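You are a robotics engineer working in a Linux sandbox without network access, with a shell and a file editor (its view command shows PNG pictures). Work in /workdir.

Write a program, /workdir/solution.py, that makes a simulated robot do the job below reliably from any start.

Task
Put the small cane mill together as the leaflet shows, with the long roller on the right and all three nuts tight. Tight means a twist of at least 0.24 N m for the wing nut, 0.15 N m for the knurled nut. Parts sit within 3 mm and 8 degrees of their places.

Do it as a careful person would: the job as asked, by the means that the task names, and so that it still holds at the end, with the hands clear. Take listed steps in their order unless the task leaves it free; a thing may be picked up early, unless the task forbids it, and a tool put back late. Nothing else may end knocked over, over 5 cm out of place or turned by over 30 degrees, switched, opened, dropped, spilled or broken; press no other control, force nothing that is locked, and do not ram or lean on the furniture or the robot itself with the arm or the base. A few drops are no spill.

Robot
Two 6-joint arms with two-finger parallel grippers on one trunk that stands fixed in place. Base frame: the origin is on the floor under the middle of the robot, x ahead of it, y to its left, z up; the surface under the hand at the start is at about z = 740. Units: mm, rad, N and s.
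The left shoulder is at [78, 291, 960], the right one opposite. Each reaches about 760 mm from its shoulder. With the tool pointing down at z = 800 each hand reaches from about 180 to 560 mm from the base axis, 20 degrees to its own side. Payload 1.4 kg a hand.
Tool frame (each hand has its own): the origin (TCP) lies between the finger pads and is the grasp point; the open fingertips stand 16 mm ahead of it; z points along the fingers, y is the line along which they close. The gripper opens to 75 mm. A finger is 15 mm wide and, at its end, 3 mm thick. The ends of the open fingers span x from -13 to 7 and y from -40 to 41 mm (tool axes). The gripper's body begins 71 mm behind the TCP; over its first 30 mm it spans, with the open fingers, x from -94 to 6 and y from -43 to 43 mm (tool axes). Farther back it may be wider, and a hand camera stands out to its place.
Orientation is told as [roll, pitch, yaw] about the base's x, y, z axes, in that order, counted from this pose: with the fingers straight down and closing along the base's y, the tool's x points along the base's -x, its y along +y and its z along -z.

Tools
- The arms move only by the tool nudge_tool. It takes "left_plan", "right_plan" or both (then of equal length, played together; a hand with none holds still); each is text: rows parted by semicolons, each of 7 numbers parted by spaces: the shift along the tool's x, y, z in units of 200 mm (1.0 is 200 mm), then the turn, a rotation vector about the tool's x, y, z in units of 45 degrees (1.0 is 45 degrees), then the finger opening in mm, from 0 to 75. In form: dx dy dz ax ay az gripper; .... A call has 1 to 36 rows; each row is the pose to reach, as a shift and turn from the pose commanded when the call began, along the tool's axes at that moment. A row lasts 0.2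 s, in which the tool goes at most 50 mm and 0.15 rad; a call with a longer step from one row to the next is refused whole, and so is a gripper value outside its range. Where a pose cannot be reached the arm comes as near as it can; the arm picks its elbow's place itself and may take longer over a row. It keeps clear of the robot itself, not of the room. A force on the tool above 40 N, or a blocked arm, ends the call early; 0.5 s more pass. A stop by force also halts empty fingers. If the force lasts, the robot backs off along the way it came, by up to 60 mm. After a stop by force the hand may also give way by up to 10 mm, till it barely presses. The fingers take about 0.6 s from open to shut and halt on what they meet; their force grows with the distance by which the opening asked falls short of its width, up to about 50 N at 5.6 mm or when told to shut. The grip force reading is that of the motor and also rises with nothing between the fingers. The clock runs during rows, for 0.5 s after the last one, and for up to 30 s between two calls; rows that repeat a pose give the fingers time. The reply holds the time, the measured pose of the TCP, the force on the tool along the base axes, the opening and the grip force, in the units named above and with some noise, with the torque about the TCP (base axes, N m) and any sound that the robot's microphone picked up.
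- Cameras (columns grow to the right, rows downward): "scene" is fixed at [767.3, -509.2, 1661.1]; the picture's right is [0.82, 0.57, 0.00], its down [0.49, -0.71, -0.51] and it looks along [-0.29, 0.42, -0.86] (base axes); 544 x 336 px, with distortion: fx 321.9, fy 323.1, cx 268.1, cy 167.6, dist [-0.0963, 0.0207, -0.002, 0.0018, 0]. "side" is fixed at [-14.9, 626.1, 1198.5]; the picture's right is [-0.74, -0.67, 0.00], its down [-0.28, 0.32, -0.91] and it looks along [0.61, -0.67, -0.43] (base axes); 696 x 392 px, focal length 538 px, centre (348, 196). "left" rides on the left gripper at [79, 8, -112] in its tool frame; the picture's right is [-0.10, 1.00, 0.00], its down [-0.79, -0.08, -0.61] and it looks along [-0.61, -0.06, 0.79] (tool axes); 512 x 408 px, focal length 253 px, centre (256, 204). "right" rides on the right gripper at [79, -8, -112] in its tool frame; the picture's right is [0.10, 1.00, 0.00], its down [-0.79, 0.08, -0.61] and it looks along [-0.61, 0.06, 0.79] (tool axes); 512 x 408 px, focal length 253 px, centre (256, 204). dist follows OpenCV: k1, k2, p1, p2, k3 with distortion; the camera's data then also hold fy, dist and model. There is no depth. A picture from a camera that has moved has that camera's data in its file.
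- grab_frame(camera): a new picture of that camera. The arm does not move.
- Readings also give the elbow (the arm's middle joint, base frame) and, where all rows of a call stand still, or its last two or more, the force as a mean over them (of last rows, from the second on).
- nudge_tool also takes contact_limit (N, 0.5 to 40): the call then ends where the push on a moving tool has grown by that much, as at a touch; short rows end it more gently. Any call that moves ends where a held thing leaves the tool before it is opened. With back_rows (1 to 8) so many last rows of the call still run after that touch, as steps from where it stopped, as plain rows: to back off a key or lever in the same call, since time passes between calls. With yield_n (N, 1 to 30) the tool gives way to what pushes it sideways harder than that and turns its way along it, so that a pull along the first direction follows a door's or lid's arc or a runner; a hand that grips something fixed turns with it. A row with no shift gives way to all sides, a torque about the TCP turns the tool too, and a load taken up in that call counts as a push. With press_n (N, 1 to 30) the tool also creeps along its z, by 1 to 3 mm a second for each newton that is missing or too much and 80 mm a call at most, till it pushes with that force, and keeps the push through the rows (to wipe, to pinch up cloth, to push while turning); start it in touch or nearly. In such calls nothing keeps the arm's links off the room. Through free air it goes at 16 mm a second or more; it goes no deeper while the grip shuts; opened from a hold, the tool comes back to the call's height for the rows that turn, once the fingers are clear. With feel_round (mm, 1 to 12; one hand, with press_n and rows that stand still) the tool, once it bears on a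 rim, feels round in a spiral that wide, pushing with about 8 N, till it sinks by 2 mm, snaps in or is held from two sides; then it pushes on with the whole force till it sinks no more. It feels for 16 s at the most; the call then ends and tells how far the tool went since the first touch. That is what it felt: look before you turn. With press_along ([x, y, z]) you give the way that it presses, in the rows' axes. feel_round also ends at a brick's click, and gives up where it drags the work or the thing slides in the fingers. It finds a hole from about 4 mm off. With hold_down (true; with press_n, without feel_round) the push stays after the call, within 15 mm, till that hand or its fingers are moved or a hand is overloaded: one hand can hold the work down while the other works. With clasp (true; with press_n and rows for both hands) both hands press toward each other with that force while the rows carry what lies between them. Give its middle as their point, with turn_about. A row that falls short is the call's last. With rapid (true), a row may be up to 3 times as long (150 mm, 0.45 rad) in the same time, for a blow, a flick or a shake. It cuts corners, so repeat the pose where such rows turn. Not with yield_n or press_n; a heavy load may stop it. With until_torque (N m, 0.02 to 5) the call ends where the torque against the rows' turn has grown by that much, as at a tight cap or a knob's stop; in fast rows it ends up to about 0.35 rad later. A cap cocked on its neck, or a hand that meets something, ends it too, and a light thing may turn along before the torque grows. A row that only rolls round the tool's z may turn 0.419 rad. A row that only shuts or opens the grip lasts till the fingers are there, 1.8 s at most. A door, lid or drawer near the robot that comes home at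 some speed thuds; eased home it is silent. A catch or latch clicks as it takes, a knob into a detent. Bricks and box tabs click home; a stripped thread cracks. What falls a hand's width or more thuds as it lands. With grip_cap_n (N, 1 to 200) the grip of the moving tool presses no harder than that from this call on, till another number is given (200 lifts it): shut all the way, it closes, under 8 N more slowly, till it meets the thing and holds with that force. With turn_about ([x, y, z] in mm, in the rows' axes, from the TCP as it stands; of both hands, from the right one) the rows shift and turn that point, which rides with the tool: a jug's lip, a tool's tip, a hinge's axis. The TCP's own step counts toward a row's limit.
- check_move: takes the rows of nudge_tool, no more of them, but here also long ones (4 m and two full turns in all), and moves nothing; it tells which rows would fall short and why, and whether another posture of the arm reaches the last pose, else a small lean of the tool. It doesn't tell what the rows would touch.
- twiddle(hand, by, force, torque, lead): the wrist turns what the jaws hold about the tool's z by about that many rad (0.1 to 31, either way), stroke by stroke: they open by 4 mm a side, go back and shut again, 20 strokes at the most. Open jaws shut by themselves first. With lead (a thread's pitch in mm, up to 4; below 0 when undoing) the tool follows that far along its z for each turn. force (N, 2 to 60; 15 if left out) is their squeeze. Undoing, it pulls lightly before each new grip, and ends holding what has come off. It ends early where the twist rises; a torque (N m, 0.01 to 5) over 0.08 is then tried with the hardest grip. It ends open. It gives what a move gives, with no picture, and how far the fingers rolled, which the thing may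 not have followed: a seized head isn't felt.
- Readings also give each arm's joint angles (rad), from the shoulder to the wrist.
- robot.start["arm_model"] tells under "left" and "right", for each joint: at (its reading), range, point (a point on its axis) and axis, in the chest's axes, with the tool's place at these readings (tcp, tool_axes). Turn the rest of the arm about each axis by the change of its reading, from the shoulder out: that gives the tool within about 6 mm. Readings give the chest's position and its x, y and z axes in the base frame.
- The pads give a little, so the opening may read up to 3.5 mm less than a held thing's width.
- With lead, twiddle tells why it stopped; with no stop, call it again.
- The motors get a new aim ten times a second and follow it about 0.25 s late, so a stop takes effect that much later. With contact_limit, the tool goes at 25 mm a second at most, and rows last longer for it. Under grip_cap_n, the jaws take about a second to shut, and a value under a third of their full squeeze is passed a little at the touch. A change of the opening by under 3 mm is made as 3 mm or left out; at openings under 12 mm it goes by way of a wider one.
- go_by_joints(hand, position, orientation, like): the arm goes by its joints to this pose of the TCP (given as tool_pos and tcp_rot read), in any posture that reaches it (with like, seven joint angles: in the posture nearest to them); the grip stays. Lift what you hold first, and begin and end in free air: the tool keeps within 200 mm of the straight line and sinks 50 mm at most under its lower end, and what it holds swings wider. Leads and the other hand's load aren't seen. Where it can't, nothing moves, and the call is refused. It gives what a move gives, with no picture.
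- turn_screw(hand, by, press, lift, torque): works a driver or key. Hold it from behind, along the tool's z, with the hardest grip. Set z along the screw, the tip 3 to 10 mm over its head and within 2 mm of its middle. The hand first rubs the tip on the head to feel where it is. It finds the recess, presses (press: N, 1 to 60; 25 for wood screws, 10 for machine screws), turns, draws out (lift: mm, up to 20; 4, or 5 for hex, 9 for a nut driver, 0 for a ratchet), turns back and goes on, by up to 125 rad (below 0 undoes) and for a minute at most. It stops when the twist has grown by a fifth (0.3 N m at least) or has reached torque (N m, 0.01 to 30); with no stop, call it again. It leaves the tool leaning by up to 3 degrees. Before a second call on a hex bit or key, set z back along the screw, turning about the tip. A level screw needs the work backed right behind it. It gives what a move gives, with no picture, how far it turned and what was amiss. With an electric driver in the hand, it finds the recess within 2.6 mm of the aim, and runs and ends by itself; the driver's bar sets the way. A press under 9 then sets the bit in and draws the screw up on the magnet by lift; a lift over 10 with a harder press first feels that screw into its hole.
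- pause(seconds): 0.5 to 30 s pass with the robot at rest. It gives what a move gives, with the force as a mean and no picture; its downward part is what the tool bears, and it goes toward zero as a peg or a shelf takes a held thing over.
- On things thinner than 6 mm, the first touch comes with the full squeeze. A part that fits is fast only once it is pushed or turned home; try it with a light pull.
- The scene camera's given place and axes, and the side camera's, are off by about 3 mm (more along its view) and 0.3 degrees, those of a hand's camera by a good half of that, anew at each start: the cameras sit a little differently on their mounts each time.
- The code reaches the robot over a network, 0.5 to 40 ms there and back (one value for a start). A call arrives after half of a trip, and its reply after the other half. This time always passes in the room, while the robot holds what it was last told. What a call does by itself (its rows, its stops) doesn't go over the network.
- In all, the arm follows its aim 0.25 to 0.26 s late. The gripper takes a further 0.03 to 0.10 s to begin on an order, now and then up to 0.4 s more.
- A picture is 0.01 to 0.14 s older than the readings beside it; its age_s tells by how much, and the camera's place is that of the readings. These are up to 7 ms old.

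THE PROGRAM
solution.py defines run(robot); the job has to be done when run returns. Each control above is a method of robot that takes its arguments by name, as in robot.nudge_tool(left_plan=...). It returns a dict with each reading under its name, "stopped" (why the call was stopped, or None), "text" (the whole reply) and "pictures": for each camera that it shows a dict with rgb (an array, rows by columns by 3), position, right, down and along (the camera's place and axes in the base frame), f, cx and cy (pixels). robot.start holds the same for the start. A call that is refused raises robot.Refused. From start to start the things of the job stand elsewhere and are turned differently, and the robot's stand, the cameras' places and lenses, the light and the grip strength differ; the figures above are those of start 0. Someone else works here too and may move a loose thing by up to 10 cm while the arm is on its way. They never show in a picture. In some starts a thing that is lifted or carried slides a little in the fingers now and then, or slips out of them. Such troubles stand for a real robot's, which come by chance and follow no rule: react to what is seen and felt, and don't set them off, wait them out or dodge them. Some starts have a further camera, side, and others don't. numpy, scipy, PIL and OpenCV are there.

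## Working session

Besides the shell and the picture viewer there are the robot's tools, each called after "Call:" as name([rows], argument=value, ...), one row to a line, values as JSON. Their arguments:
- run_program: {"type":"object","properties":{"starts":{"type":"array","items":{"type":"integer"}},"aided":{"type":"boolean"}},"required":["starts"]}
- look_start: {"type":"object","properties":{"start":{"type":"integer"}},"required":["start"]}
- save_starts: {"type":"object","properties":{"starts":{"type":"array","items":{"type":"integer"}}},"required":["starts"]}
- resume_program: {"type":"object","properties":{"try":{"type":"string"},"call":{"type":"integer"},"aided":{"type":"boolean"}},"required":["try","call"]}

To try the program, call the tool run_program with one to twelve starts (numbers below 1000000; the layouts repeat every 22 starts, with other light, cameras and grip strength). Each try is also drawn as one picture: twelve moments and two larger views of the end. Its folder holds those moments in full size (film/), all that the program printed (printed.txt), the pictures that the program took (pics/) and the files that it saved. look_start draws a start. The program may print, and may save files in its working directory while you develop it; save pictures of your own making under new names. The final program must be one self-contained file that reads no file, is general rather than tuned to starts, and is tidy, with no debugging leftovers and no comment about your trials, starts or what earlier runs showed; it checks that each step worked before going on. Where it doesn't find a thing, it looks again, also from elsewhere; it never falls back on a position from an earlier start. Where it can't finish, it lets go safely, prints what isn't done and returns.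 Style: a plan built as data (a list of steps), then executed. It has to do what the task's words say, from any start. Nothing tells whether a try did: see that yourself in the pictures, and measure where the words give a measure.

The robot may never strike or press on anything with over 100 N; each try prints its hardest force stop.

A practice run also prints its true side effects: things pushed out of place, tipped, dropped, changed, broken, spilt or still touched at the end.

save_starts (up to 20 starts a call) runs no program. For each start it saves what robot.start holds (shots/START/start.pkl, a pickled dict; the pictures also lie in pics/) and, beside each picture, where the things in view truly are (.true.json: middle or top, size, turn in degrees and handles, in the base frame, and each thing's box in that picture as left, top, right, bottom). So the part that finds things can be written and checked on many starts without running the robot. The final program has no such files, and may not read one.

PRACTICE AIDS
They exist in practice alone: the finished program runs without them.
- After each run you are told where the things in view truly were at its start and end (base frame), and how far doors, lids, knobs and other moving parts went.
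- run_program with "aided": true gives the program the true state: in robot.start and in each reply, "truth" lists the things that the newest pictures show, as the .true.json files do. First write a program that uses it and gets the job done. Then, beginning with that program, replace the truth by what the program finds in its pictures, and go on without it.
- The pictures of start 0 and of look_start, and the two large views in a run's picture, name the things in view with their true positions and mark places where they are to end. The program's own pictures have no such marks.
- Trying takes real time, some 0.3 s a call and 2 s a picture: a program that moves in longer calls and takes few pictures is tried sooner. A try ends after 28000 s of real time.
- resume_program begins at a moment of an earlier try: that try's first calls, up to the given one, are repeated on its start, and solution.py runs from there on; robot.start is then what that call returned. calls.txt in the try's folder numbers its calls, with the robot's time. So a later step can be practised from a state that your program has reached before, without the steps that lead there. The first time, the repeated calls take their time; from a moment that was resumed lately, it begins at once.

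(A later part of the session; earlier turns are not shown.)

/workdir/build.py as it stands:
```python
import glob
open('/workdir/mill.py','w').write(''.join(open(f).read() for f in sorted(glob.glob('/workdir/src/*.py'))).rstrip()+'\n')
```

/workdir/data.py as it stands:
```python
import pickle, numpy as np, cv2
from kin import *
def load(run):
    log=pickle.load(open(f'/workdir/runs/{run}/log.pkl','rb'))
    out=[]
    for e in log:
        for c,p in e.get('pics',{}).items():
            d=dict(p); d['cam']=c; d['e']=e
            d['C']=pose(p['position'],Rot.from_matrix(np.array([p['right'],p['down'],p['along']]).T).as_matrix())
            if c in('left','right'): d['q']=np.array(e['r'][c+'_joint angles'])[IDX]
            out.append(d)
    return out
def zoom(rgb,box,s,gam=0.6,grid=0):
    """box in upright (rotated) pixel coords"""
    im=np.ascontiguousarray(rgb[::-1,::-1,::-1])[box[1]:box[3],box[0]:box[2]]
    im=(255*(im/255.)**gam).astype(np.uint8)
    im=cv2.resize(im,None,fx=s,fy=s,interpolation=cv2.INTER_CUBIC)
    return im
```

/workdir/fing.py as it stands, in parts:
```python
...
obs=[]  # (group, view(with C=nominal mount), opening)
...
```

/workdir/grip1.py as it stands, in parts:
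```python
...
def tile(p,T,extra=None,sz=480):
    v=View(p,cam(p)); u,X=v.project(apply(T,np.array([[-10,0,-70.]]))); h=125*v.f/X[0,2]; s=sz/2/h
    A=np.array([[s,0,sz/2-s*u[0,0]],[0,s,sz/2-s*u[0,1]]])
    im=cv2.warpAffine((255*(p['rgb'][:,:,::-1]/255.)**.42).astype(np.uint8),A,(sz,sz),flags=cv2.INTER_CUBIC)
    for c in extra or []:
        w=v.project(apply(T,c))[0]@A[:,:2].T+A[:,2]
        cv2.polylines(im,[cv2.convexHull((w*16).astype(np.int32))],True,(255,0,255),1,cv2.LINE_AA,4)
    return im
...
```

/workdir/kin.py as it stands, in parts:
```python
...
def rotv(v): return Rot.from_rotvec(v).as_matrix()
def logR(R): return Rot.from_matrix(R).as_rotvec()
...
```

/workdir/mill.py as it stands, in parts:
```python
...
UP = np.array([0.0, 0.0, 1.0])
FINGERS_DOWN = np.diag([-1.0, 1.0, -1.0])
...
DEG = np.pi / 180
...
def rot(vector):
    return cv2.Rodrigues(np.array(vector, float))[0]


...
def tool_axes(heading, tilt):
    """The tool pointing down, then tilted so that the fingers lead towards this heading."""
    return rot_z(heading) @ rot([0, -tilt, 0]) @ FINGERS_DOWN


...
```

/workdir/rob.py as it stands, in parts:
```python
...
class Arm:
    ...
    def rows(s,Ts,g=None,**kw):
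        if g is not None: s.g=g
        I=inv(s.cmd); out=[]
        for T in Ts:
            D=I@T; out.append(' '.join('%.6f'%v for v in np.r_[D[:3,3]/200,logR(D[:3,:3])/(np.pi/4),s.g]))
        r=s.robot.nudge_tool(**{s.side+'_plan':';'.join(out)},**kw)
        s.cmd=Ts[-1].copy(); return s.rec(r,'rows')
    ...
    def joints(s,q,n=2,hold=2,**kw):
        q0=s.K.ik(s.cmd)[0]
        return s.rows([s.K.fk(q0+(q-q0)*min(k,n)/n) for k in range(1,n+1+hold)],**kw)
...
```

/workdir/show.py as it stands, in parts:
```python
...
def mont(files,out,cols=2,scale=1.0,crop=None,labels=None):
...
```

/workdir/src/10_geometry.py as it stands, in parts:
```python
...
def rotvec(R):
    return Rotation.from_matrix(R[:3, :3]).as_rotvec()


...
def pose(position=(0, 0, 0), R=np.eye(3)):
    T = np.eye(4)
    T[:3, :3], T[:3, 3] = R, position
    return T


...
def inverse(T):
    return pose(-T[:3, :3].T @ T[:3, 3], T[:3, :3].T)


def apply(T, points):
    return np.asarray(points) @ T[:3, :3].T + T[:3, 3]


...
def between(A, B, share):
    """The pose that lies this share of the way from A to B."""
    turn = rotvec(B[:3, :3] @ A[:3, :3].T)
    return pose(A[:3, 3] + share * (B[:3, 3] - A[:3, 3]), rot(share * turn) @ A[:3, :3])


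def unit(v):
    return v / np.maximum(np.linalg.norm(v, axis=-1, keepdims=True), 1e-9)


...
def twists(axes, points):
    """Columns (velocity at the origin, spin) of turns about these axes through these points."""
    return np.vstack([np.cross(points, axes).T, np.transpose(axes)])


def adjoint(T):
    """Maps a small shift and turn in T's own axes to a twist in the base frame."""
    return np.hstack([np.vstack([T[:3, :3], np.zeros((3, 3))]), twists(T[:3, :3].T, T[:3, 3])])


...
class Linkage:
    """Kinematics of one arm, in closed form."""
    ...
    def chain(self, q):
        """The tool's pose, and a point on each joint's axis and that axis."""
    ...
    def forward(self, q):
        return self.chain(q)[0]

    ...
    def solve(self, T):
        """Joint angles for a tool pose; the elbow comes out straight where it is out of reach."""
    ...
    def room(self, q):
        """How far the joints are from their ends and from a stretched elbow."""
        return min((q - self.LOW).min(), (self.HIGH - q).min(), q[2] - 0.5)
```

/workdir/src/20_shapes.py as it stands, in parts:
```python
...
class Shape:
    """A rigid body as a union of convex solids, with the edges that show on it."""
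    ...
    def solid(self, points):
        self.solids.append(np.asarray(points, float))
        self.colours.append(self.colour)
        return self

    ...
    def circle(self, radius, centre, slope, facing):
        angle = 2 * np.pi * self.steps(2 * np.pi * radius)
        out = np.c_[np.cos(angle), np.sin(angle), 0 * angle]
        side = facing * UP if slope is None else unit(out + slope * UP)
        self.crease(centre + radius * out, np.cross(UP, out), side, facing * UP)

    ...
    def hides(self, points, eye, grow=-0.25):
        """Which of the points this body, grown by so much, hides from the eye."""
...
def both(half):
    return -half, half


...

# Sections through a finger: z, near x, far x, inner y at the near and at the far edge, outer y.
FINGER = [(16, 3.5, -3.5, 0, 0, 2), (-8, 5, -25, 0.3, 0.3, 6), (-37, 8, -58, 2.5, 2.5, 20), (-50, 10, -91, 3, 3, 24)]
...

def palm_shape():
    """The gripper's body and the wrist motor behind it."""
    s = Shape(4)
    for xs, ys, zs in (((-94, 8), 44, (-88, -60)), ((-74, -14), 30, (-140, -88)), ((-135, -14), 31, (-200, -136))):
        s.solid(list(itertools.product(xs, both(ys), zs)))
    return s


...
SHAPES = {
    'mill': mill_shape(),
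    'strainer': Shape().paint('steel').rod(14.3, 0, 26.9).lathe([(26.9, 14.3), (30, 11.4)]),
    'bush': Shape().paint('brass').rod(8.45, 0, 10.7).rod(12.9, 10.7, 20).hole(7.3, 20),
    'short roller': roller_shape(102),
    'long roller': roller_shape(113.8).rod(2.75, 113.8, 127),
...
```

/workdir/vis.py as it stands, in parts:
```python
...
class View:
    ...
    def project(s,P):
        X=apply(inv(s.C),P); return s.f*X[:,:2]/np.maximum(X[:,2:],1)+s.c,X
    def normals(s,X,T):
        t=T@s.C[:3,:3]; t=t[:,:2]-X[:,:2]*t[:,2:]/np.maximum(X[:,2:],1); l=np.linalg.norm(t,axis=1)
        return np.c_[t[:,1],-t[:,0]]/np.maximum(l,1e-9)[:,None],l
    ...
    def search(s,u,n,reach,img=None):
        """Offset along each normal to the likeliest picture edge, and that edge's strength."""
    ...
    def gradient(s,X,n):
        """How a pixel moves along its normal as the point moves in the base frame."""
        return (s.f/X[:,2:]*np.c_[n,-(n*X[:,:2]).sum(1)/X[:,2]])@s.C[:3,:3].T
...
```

```bash
cd /workdir && cat > fing2.py <<'E'
from fing import *
# vertices of +y finger: inner chain (far) and outer chain
V=np.array([[-58,2.5,-30],[-30,.5,-5],[-14,0,9],[-3.5,0,16],[3.5,1.8,16],[4,6.5,-11],[3,24,-48.]])
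V0=V.copy()
groups=sorted({g for g,v,o in obs}); gi={g:i for i,g in enumerate(groups)}
NOM={s:np.mean([np.r_[v.C[:3,3],logR(v.C[:3,:3])] for (k,ss),v,g in obs if ss==s],0) for s in('left','right')}
REP={g:v.C.copy() for g,v,o in obs}
X=np.zeros((len(groups),6))
def mount(g): n=NOM[g[1]]; x=X[gi[g]]; return pose(n[:3]+x[:3],rotv(x[3:])@rotv(n[3:]))
def samples(V):
    W=[];T=[]
    for i in range(len(V)-1):
        n=max(2,int(np.linalg.norm(V0[i+1]-V0[i])/1.2)) if i!=3 else 2
        for t in (np.arange(n)+.5)/n:
            w=np.zeros(len(V)); w[i]=1-t; w[i+1]=t; W.append(w); T.append(unit(V[i+1]-V[i]))
    return np.array(W),np.array(T)
for reach in (8,8,6,6,4,4,3,2,2,1.5,1.5):
    W,T=samples(V); nv=V.size; N=nv+X.size; rows=[]
    for g,v,o in obs:
        v.C=mount(g)
        for sg in (1,-1):
            if o<5: continue
            m=np.array([1,sg,1]); p=(W@V+[0,o/2,0])*m; u,Xc=v.project(p); n,l=v.normals(Xc,T*m); d,st=v.search(u,n,reach); G=v.gradient(Xc,n)
            ok=(u[:,1]<407-135)
            J=np.c_[(W[:,:,None]*(G*m)[:,None]).reshape(len(W),-1),-G,-np.cross(p-v.C[:3,3],G)]
            rows.append((np.r_[np.arange(nv),nv+6*gi[g]+np.arange(6)],J[ok],d[ok],np.clip(st[ok]/25,0,1)**2*(3 if g[0]==0 else 1)))
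    Wp=np.r_[np.full(nv,.3),np.tile([25]*3+[1e2/.003**2]*3,len(groups))]; e=np.r_[(V-V0).ravel(),X.ravel()]
    Wp[9:12]=[3,3,3]; Wp[12:15]=[3,3,3]
    Wp[nv:]*=.1
    x=np.zeros(N)
    for it in range(6):
        A=np.diag(Wp); b=-Wp*e
        for idx,J,d,w0 in rows:
            w=w0/(1+((d-J@x[idx])/(reach/(2 if it<2 else 4)))**2); A[np.ix_(idx,idx)]+=J.T@(J*w[:,None]); b[idx]+=J.T@(w*d)
        x=np.linalg.solve(A,b)
    V+=x[:nv].reshape(-1,3); X+=x[nv:].reshape(-1,6)
    print(reach,np.mean(np.concatenate([abs(r[2])<.4 for r in rows])))
print(V); print(NOM)
for s in('left','right'):
    ids=[gi[g] for g in groups if g[1]==s]; rep=np.array([REP[g][:3,3]-NOM[s][:3] for g in groups if g[1]==s])
    print(s,X[ids].mean(0),X[ids].std(0)*[1,1,1,57,57,57],[np.corrcoef(rep[:,k],X[ids][:,k])[0,1].round(2) for k in range(3)])
ims=[]
for g,v,o in [obs[i] for i in (0,3,5,7,20,31)]:
    v.C=mount(g); im=cv2.resize((255*(v.rgb[:,:,::-1]/255.)**.5).astype(np.uint8),None,fx=4,fy=4,interpolation=cv2.INTER_CUBIC)
    for sg in (1,-1):
        for p in v.project((W@V+[0,o/2,0])*[1,sg,1])[0]: cv2.circle(im,tuple(((p+.5)*4-.5).round().astype(int)),1,(255,0,255),-1)
    ims.append(im[::-1,::-1][110*4:260*4,100*4:330*4])
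mont(ims,'v/a.png',2)
E
python3 fing2.py
```

```text
8 0.08198294243070363
8 0.8256885649983925
6 0.8669785740868733
6 0.8776007199957647
4 0.8853135750198465
4 0.8810533008371304
3 0.8830052528253833
2 0.8781550560603645
2 0.8553100878360393
1.5 0.8566780456582035
1.5 0.8255248677813986
[[-51.29   2.5  -36.27]
 [-24.85   0.55  -7.99]
 [-14.73   0.04   3.82]
 [ -2.75   0.06  15.78]
 [  5.78   2.01  18.41]
 [  6.13   7.53 -12.74]
 [  6.58  22.15 -48.71]]
{'left': array([  78.97,    7.97, -112.52,   -0.5 ,   -0.55,    1.6 ]), 'right': array([  78.86,   -7.78, -112.15,   -0.53,   -0.48,    1.42])}
left [-0.09 -0.26  0.06  0.   -0.   -0.  ] [1.38 1.13 1.28 0.02 0.02 0.03] [np.float64(-0.1), np.float64(-0.06), np.float64(0.09)]
right [-0.05  0.36 -0.07 -0.    0.   -0.  ] [1.33 0.88 1.07 0.02 0.02 0.02] [np.float64(-0.11), np.float64(0.16), np.float64(0.04)]
```

View /workdir/v/a.png

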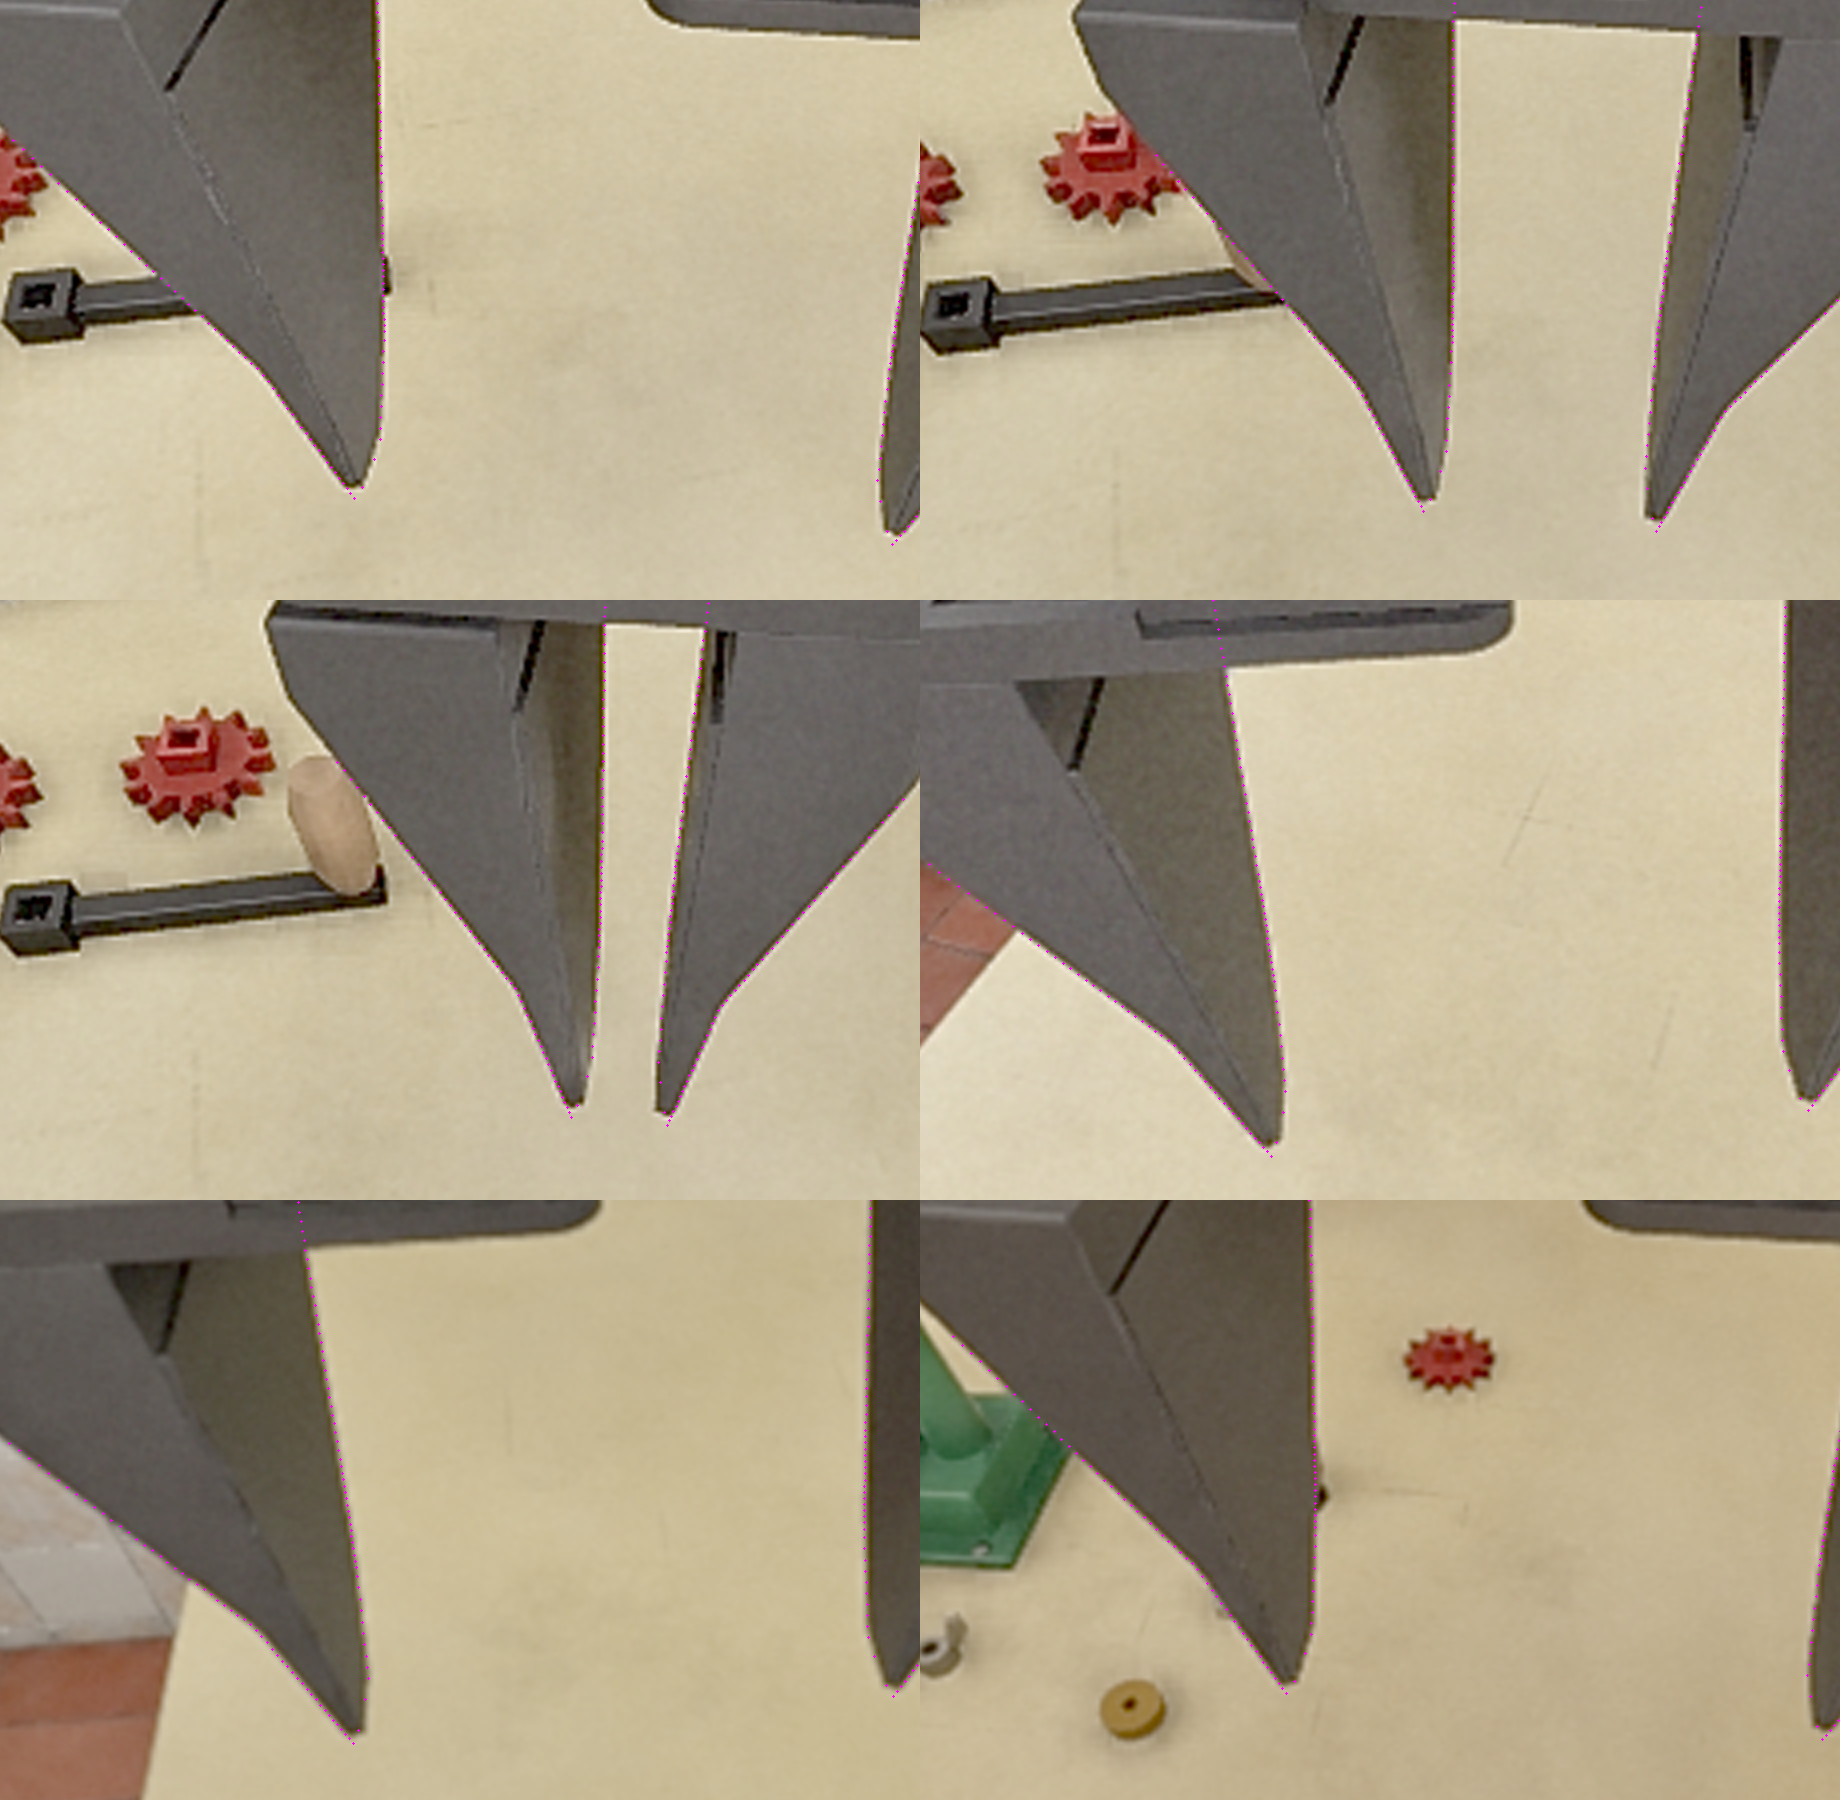

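```bash
cd /workdir && python3 - <<'E'
import re
p='src/20_shapes.py'; s=open(p).read()
a=s.index("# Sections through a finger"); b=s.index("def palm_shape")
s=s[:a]+'''# Sections through a finger of the shut gripper, from the tip back: z, near x, far x, inner y, outer y.
FINGER = [(15.8, 5.7, -2.8, 0.05, 2.45), (3.8, 5.9, -14.7, 0.05, 4.6), (-12.7, 6.1, -29.3, 0.85, 7.5),
          (-36.3, 6.4, -51.3, 2.5, 17.1), (-50, 6.6, -91, 3.4, 22.7)]


def finger_shape(side):
    """The finger on this side of the tool's y; its edges are the outline that the hand camera sees."""
    s = Shape(1.5)
    rings = np.array([[(far, side * inner, z), (near, side * outer, z), (near, side * inner, z), (far, side * outer, z)]
                      for z, near, far, inner, outer in FINGER])
    for a, b in zip(rings, rings[1:]):
        s.solid(np.r_[a, b])
    for a, b in zip(rings, rings[1:4]):
        for corner in (0, 1):
            s.line(a[corner], b[corner], (1, 0, 0), (1, 0, 0))
    return s.solid(list(itertools.product((-92, 7), (-25 * side, 25 * side), (-62, -49))))


'''+s[b:]
open(p,'w').write(s)
E
cat > src/30_sight.py <<'E'
# ------------------------------------------------------------------------------------- sight

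class Picture:
    """One picture of a hand camera, with the measurements that model fitting needs."""

    BINS = 8

    def __init__(self, data, camera):
        self.camera, self.rgb = camera, data['rgb']
        self.focal, self.middle = data['f'], np.array([data['cx'], data['cy']]) - 0.5
        self.size = np.array(self.rgb.shape[1::-1])
        self.tones = cv2.GaussianBlur((255 * (self.rgb / 255) ** 0.6).astype(np.float32), (0, 0), 0.6)
        gx, gy = (cv2.Sobel(self.tones, -1, *order, scale=1 / 8) for order in ((1, 0), (0, 1)))
        xx, xy, yy = ((a * b).sum(2) for a, b in ((gx, gx), (gx, gy), (gy, gy)))
        power = xx + yy + 1e-3
        self.faint = max(4.0, 2.5 * float(np.sqrt(np.median(power))))
        self.slopes = [((xx * c * c + 2 * xy * c * s + yy * s * s) / power) ** 4 * power / (power + self.faint ** 2)
                       for a in np.arange(self.BINS) * np.pi / self.BINS for c, s in [(float(np.cos(a)), float(np.sin(a)))]]
        self.spreads = {}
        self.fix()

    def fix(self):
        """Takes over where the camera is now believed to be."""
        self.pose = self.camera.pose
        self.eye = self.pose[:3, 3]

    def project(self, points):
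        seen = (points - self.eye) @ self.pose[:3, :3]
        return self.focal * seen[..., :2] / np.maximum(seen[..., 2:], 1) + self.middle, seen

    def holds(self, pixels, seen, border=3):
        return (seen[..., 2] > 20) & (pixels > border).all(-1) & (pixels < self.size - 1 - border).all(-1)

    def flow(self, points):
        """The points' pixels, and how these move as the points do."""
        pixels, seen = self.project(points)
        across, along = self.pose[:3, :2].T, self.pose[:3, 2]
        return pixels, (self.focal * across - (pixels - self.middle)[:, :, None] * along) / seen[:, 2, None, None]

    def agreement(self, pixels, normals, slack):
        """How much each pixel looks like an edge with its normal, give or take so many pixels."""
        if slack not in self.spreads:
            disc = cv2.getStructuringElement(cv2.MORPH_ELLIPSE, (2 * slack - 1,) * 2)
            self.spreads[slack] = np.stack([cv2.GaussianBlur(cv2.dilate(s, disc), (0, 0), 0.5 * slack) for s in self.slopes])
        bins = np.round(np.arctan2(normals[:, 1], normals[:, 0]) * self.BINS / np.pi).astype(int) % self.BINS
        spots = np.clip(pixels + 0.5, 0, self.size - 1).astype(np.int32)
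        return self.spreads[slack][bins, spots[..., 1], spots[..., 0]]

    def nearest_edges(self, pixels, normals, reach):
        """The offset along each normal to the likeliest edge, and how clear that edge is."""
        offsets = np.arange(-reach - 1, reach + 1.01, 0.5)
        line = 0
        for step in (-1, 0, 1):
            spots = (pixels + step * normals[:, ::-1] * [1, -1])[:, None] + offsets[:, None] * normals[:, None]
            line = line + cv2.remap(self.tones, spots.astype(np.float32), None, cv2.INTER_CUBIC,
                                    borderMode=cv2.BORDER_REPLICATE) / 3
        slope, offsets = np.linalg.norm(line[:, 2:] - line[:, :-2], axis=2), offsets[2:-2]
        trio = slope[:, :-2], slope[:, 1:-1], slope[:, 2:]
        score = ((trio[1] > trio[0]) & (trio[1] >= trio[2])) * np.sqrt(trio[1]) * np.exp(-(offsets / reach) ** 2)
        rows, best = np.arange(len(pixels)), score.argmax(1)
        a, b, c = (part[rows, best] for part in trio)
        peak = score[rows, best] > 0
        return (offsets[best] + peak * 0.25 * (c - a) / np.maximum(2 * b - a - c, 1e-6),
                peak * b ** 4 / (b ** 4 + self.faint ** 4))


Fit = namedtuple('Fit', 'pose spread share count')


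class Fitter:
    """Fits the edges of one shape to one picture; screens are the (shape, pose) that may hide it."""

    MOST = 260

    def __init__(self, picture, shape, screens):
        self.picture, self.shape, self.screens = picture, shape, screens
        self.random = np.random.default_rng(0)

    def visible(self, T):
        """The edge points in plain view at this pose, about evenly spread over the picture."""
        picture, eye = self.picture, apply(inverse(T), self.picture.eye)
        points, tangents = self.shape.edges(eye)
        pixels, seen = picture.project(apply(T, points))
        stride = self.shape.spacing * picture.focal / np.maximum(seen[:, 2], 1)
        stride *= np.linalg.norm(np.cross(tangents, unit(points - eye)), axis=1)
        weight = np.cumsum(np.minimum(stride / 1.5, 1) * picture.holds(pixels, seen))
        keep = np.flatnonzero(np.diff(np.floor(weight * min(1, 3 * self.MOST / (weight[-1] + 1))), prepend=0))
        keep = keep[~self.shape.hides(points[keep], eye)]
        for shape, S in self.screens:
            back = inverse(S)
            keep = keep[~shape.hides(apply(back @ T, points[keep]), apply(back, picture.eye), 0.8)]
        keep = keep[np.linspace(0, len(keep) - 1, min(len(keep), self.MOST)).astype(int)]
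        return points[keep], tangents[keep]

    def linearise(self, T, points, tangents):
        """Pixels, edge normals, and how the pixels move with a small change of the pose."""
        pixels, flow = self.picture.flow(apply(T, points))
        flow = flow @ T[:3, :3]
        normals = unit(np.einsum('nij,nj->ni', flow, tangents))[:, ::-1] * [1, -1]
        return pixels, normals, np.concatenate([flow, np.cross(points[:, None], flow)], 2)

    def fit(self, guess, spread):
        """The likeliest pose near the guess, whose error has this covariance; None if too little shows."""
        root, z = np.linalg.cholesky(spread), np.zeros(6)

        def at(z):
            change = root @ z
            return guess @ pose(change[:3], rot(change[3:]))

        edges = self.visible(guess)
        for slack, sweep in ((4, np.inf), (2, 5), (1, 2)):
            if len(edges[0]) < 25:
                return None
            pixels, normals, motion = self.linearise(at(z), *(part[::2] for part in edges))
            motion = motion @ root
            power, ways = np.linalg.eigh(np.einsum('nij,nik->jk', motion, motion) / len(motion))
            if power[-1] > (0.5 * slack) ** 2:
                draws = self.random.normal(size=(int(min(4000, 300 + 400 * power[-1] / slack ** 2)), 6))
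                draws[0] = 0
                draws = draws / np.sqrt(1 / 1.4 ** 2 + np.maximum(power, 0) / sweep ** 2) @ ways.T
                moved = pixels + (draws @ motion.reshape(-1, 6).T).reshape(len(draws), -1, 2)
                score = self.picture.agreement(moved, normals, slack).mean(1) - 0.003 * ((z + draws) ** 2).sum(1)
                z = z + draws[score.argmax()]
                edges = self.visible(at(z))
        if len(edges[0]) < 25:
            return None
        for reach in (3, 2, 2):
            pixels, normals, motion = self.linearise(at(z), *edges)
            offsets, clear = self.picture.nearest_edges(pixels, normals, reach)
            rows, step = np.einsum('ni,nij->nj', normals, motion) @ root, np.zeros(6)
            for scale in (reach / 2, reach / 3, reach / 4, reach / 4):
                weights = clear / (1 + ((offsets - rows @ step) / scale) ** 2) * 4 / (1 + len(rows) / 80)
                information = np.eye(6) + rows.T @ (rows * weights[:, None])
                step = np.linalg.solve(information, rows.T @ (weights * offsets) - z)
            z = z + step
        share = (clear * np.exp(-((offsets - rows @ step) / 0.8) ** 2)).mean() - 0.002 * z @ z
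        return Fit(at(z), root @ np.linalg.solve(information, root.T), share, len(rows))


E
cat > src/40_belief.py <<'E'
# ------------------------------------------------------------------------------------ belief

class Belief:
    """A Kalman filter over the errors of all frames."""

    SIZE = 200

    def __init__(self):
        self.spread = np.zeros((self.SIZE, self.SIZE))
        self.frames, self.used = [], 0

    def enrol(self, frame, sigmas):
        slot = slice(self.used, self.used + len(sigmas))
        self.used = slot.stop
        self.frames.append(frame)
        self.forget(slot, sigmas)
        return slot

    def forget(self, slot, sigmas):
        self.spread[slot], self.spread[:, slot] = 0, 0
        self.loosen(slot, sigmas)

    def loosen(self, slot, sigmas):
        self.spread[slot, slot] += np.diag(np.square(sigmas))

    def transform(self, slot, rows):
        """The errors in this slot become these combinations of all errors."""
        self.spread[slot] = rows @ self.spread
        self.spread[:, slot] = self.spread @ rows.T

    def relation(self, frame, other):
        """How the errors move one frame against another (or the room), in the first one's axes."""
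        return adjoint(inverse(frame.pose)) @ (frame.jacobian() - (other.jacobian() if other else 0))

    def observe(self, frame, other, relative, before, after):
        """Takes in a frame's pose against another, whose covariance a measurement shrank from before to after."""
        gain = np.linalg.solve(before, self.relation(frame, other) @ self.spread).T
        self.spread -= gain @ (before - after) @ gain.T
        self.spread = (self.spread + self.spread.T) / 2
        start = inverse(other.pose) @ frame.pose
        miss = difference(start, relative)
        goal = self.relation(frame, other) @ gain @ miss
        for _ in range(3):
            change = gain @ miss
            for each in self.frames:
                each.correct(change[each.slot])
            miss = goal - difference(start, inverse(other.pose) @ frame.pose)


def difference(A, B):
    """The shift and turn from pose A to pose B, in A's axes."""
    D = inverse(A) @ B
    return np.r_[D[:3, 3], rotvec(D)]


class Frame:
    """An uncertain pose that rides on a parent frame, or stands in the room."""

    def __init__(self, belief, parent, local, sigmas):
        self.belief, self.parent, self.local = belief, parent, local
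        self.slot = belief.enrol(self, sigmas)

    @property
    def pose(self):
        return self.parent.pose @ self.local if self.parent else self.local

    @property
    def position(self):
        return self.pose[:3, 3]

    def jacobian(self):
        J = self.parent.jacobian() if self.parent else np.zeros((6, Belief.SIZE))
        J[:, self.slot] += adjoint(self.pose)
        return J

    def correct(self, change):
        self.local = self.local @ pose(change[:3], rot(change[3:]))

    def put(self, parent, local, sigmas):
        self.parent, self.local = parent, local
        self.belief.forget(self.slot, sigmas)

    def hand_to(self, parent, sigmas):
        """From now on it rides on another parent; the change jolts it by so much."""
        self.belief.transform(self.slot, self.belief.relation(self, parent))
        self.parent, self.local = parent, inverse(parent.pose) @ self.pose if parent else self.pose
        self.belief.loosen(self.slot, sigmas)


class Thing(Frame):
    """A body with a shape."""

    def __init__(self, belief, kind, parent=None, local=np.eye(4), sigmas=(0,) * 6):
        super().__init__(belief, parent, local, sigmas)
        self.kind, self.shape = kind, SHAPES[kind]


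E
cat > src/50_arm.py <<'E'
# -------------------------------------------------------------------------------------- arms

class Arm(Frame):
    """One arm: moves it in spite of its soft, sticky joints, and estimates where its tool truly is.

    The true pose is the read one with constant joint offsets, a misplaced foot, and a stray
    error that changes with the posture.
    """

    STIFFNESS = np.array([80.0, 80, 80, 10, 10, 10])
    FLEX = 1 / 12
    STRAY = np.array([4, 4, 4, 0.008, 0.008, 0.008])
    JOINTS = [0, 1, 3, 4, 5, 6]

    def __init__(self, robot, belief, side):
        self.robot, self.belief, self.side, self.linkage = robot, belief, side, Linkage(side)
        self.errors = np.zeros(18)
        self.slot = belief.enrol(self, [*[0.02] * 3, *[0.045] * 3, *[8] * 3, *[0.01] * 3, *self.STRAY])
        self.lag = np.outer([-1, 1], [0.007, 0.027, 0.022, 0.02, 0.017, 0.014])
        self.held, self.weight = None, 0.0
        self.fingers = [Thing(belief, kind, self) for kind in ('finger -', 'finger +')]
        self.parts = [*self.fingers, Thing(belief, 'palm', self), Thing(belief, 'camera', self)]
        self.read(robot.start)
        self.aim, self.seen_at, self.grip = self.q, self.q, self.opening
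        data = robot.start['pictures'][side]
        axes = Rotation.from_matrix(np.transpose([data['right'], data['down'], data['along']])).as_matrix()
        mount = inverse(self.linkage.forward(self.q)) @ pose(data['position'], axes)
        self.camera = Frame(belief, self, mount, [1.8] * 3 + [0.003] * 3)

    def read(self, reply):
        def value(name):
            return np.array(reply[f'{self.side}_{name}'], float)

        axes = Rotation.from_euler('xyz', value('tcp_rot')).as_matrix() @ FINGERS_DOWN
        self.q = self.linkage.solve(pose(value('tool_pos'), axes))
        self.opening, self.force, self.moment = float(value('opening')), value('force'), value('moment')
        for finger, side in zip(self.fingers, both(0.5)):
            finger.local = pose((0, side * self.opening, 0))

    # where the tool truly is

    def fade(self, q):
        """How much of the stray error that was last seen still holds at this posture."""
        return np.exp(-np.linalg.norm(q - self.seen_at) ** 2 / 2)

    def true_pose(self, q):
        offsets, foot, stray = self.errors.reshape(3, 6)
        T, stray = self.linkage.forward(q + offsets), stray * self.fade(q)
        position = T[:3, 3] + foot[:3] + np.cross(foot[3:], T[:3, 3] - self.linkage.foot) + stray[:3]
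        return pose(position, rot(foot[3:] + stray[3:]) @ T[:3, :3])

    @property
    def bent(self):
        """The joint angles with the links' flexing taken off."""
        return self.q - self.FLEX * (self.aim - self.q)

    @property
    def pose(self):
        return self.true_pose(self.bent)

    def jacobian(self):
        T, points, axes = self.linkage.chain(self.q + self.errors[:6])
        J = np.zeros((6, Belief.SIZE))
        J[:, self.slot] = np.hstack([twists(axes, points), adjoint(pose(self.linkage.foot)), adjoint(pose(T[:3, 3]))])
        return J

    def correct(self, change):
        self.errors = self.errors + change

    def catch_up(self):
        """Lets the stray error grow uncertain by the way that the arm has gone since."""
        slot, fade = slice(self.slot.stop - 6, self.slot.stop), self.fade(self.bent)
        self.errors[12:] *= fade
        self.belief.transform(slot, fade * np.eye(Belief.SIZE)[slot])
        self.belief.loosen(slot, self.STRAY * min(1.2, 0.08 + 2 * np.linalg.norm(self.bent - self.seen_at)))
        self.seen_at = self.bent

    def posture(self, T):
        """The joint angles to be read when the tool truly stands at this pose."""
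        asked = T
        for _ in range(3):
            q = self.linkage.solve(asked) - self.errors[:6]
            asked = self.linkage.forward(q + self.errors[:6]) @ inverse(self.true_pose(q)) @ T
        return self.linkage.solve(asked) - self.errors[:6]

    # moving

    def effort(self, force=(0, 0, 0), torque=(0, 0, 0), point=None, q=None):
        """How far the joints' aims must lead for the tool to exert this force and torque."""
        q = self.q if q is None else q
        J = self.linkage.jacobian(q, self.linkage.forward(q)[:3, 3] + (0 if point is None else point - self.position))
        return (J[:3].T @ force / 1000 + J[3:].T @ torque) / self.STIFFNESS

    def send(self, aims, grip=None, **options):
        """Plays the joint aims as rows; returns why that was stopped, if it was."""
        self.grip = self.grip if grip is None else float(np.clip(grip, 0, 75))
        rows, last = [], self.aim
        for aim in aims:
            step = difference(self.linkage.forward(last), self.linkage.forward(aim))
            count = int(max(np.linalg.norm(step[:3]) / 40, np.linalg.norm(step[3:]) / 0.125)) + 1
            rows.extend(np.linspace(last, aim, count + 1)[1:])
            last = aim
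        for first in range(0, len(rows), 36):
            start, batch = self.linkage.forward(self.aim), rows[first:first + 36]
            steps = (difference(start, self.linkage.forward(aim)) / np.repeat([200, np.pi / 4], 3) for aim in batch)
            plan = ';'.join(' '.join(f'{value:.6f}' for value in (*step, self.grip)) for step in steps)
            reply = self.robot.nudge_tool(**{self.side + '_plan': plan}, **options)
            self.aim = batch[-1]
            self.read(reply)
            if reply['stopped'] or any('out of reach' in key for key in reply):
                self.jump(self.q)
                return reply['stopped'] or 'out of reach'
        return None

    def jump(self, q):
        """Goes by the joints, which also makes the commanded pose known again."""
        T, like = self.linkage.forward(q), np.zeros(7)
        like[self.JOINTS] = q
        angles = Rotation.from_matrix(T[:3, :3] @ FINGERS_DOWN).as_euler('xyz')
        self.read(self.robot.go_by_joints(hand=self.side, position=T[:3, 3].tolist(), orientation=angles.tolist(),
                                          like=like.tolist()))
        self.aim = q

    def lead(self, q, way):
        """The aim that drags the joints through this posture, each in its way from -1 to 1."""
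        return q + self.lag.mean(0) + way * (self.lag[1] - self.lag[0]) / 2 + self.effort(self.weight * UP, q=q)

    def follow(self, postures, grip=None, learn=True):
        """Goes through the postures, one for each row, and comes to rest with slack joints."""
        steps = np.diff([self.q, *postures], axis=0)
        ways = np.clip(steps / 0.001, -1, 1)
        aims = [self.lead(q, way) for q, way in zip(postures, ways)]
        stop = self.send(aims + aims[-1:] * 3 + [self.lead(postures[-1], 0)], grip)
        if learn and not stop:
            for joint in np.flatnonzero(abs(steps[-4:].sum(0)) > 0.012):
                self.lag[int(steps[-1, joint] > 0), joint] += 0.6 * np.clip(postures[-1] - self.q, -0.008, 0.008)[joint]
        return stop

    def line(self, start, goal, pace):
        """Postures along the straight way between two true poses, this many millimetres apart."""
        step = difference(start, goal)
        count = int(max(np.linalg.norm(step[:3]), 280 * np.linalg.norm(step[3:])) / pace) + 2
        return [self.posture(between(start, goal, share)) for share in np.linspace(0, 1, count + 1)[1:]]

    def glide(self, goal, pace=8, **options):
        return self.follow(self.line(self.pose, goal, pace), **options)


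E
python3 build.py
```

```text
(no output)
```

```bash
cd /workdir && cat > solution.py <<'E'
import os; os.environ['OPENBLAS_NUM_THREADS']='1'
import sys,pickle; sys.path.insert(0,'/workdir')
from mill import *
def run(robot):
    b=Belief(); arms=[Arm(robot,b,s) for s in('left','right')]; log=[]
    def at(a,x,y,z,h,t): s=-a.linkage.sign; return a.posture(pose((x,y*s,z),tool_axes(-h*s*DEG,t*DEG)))
    for a in arms: a.jump(at(a,300,400,1020,0,0))
    for a in arms:
        for P in ((400,330,970,20,0),(390,130,970,12,0),(520,250,950,15,20),(330,230,930,15,-10),(540,380,930,25,25)):
            q=at(a,*P); print(a.follow(list(np.linspace(a.q,q,8)[1:]),75),((a.q-q)*1000).round())
            r=robot.grab_frame(camera=a.side); log.append(dict(side=a.side,q=a.q,aim=a.aim,opening=a.opening,pic=r['pictures'][a.side],truth=r.get('truth')))
        a.follow(list(np.linspace(a.q,at(a,300,400,1020,0,0),8)[1:]))
    pickle.dump((robot.start,log),open('log.pkl','wb'))
E
```

```text
(no output)
```

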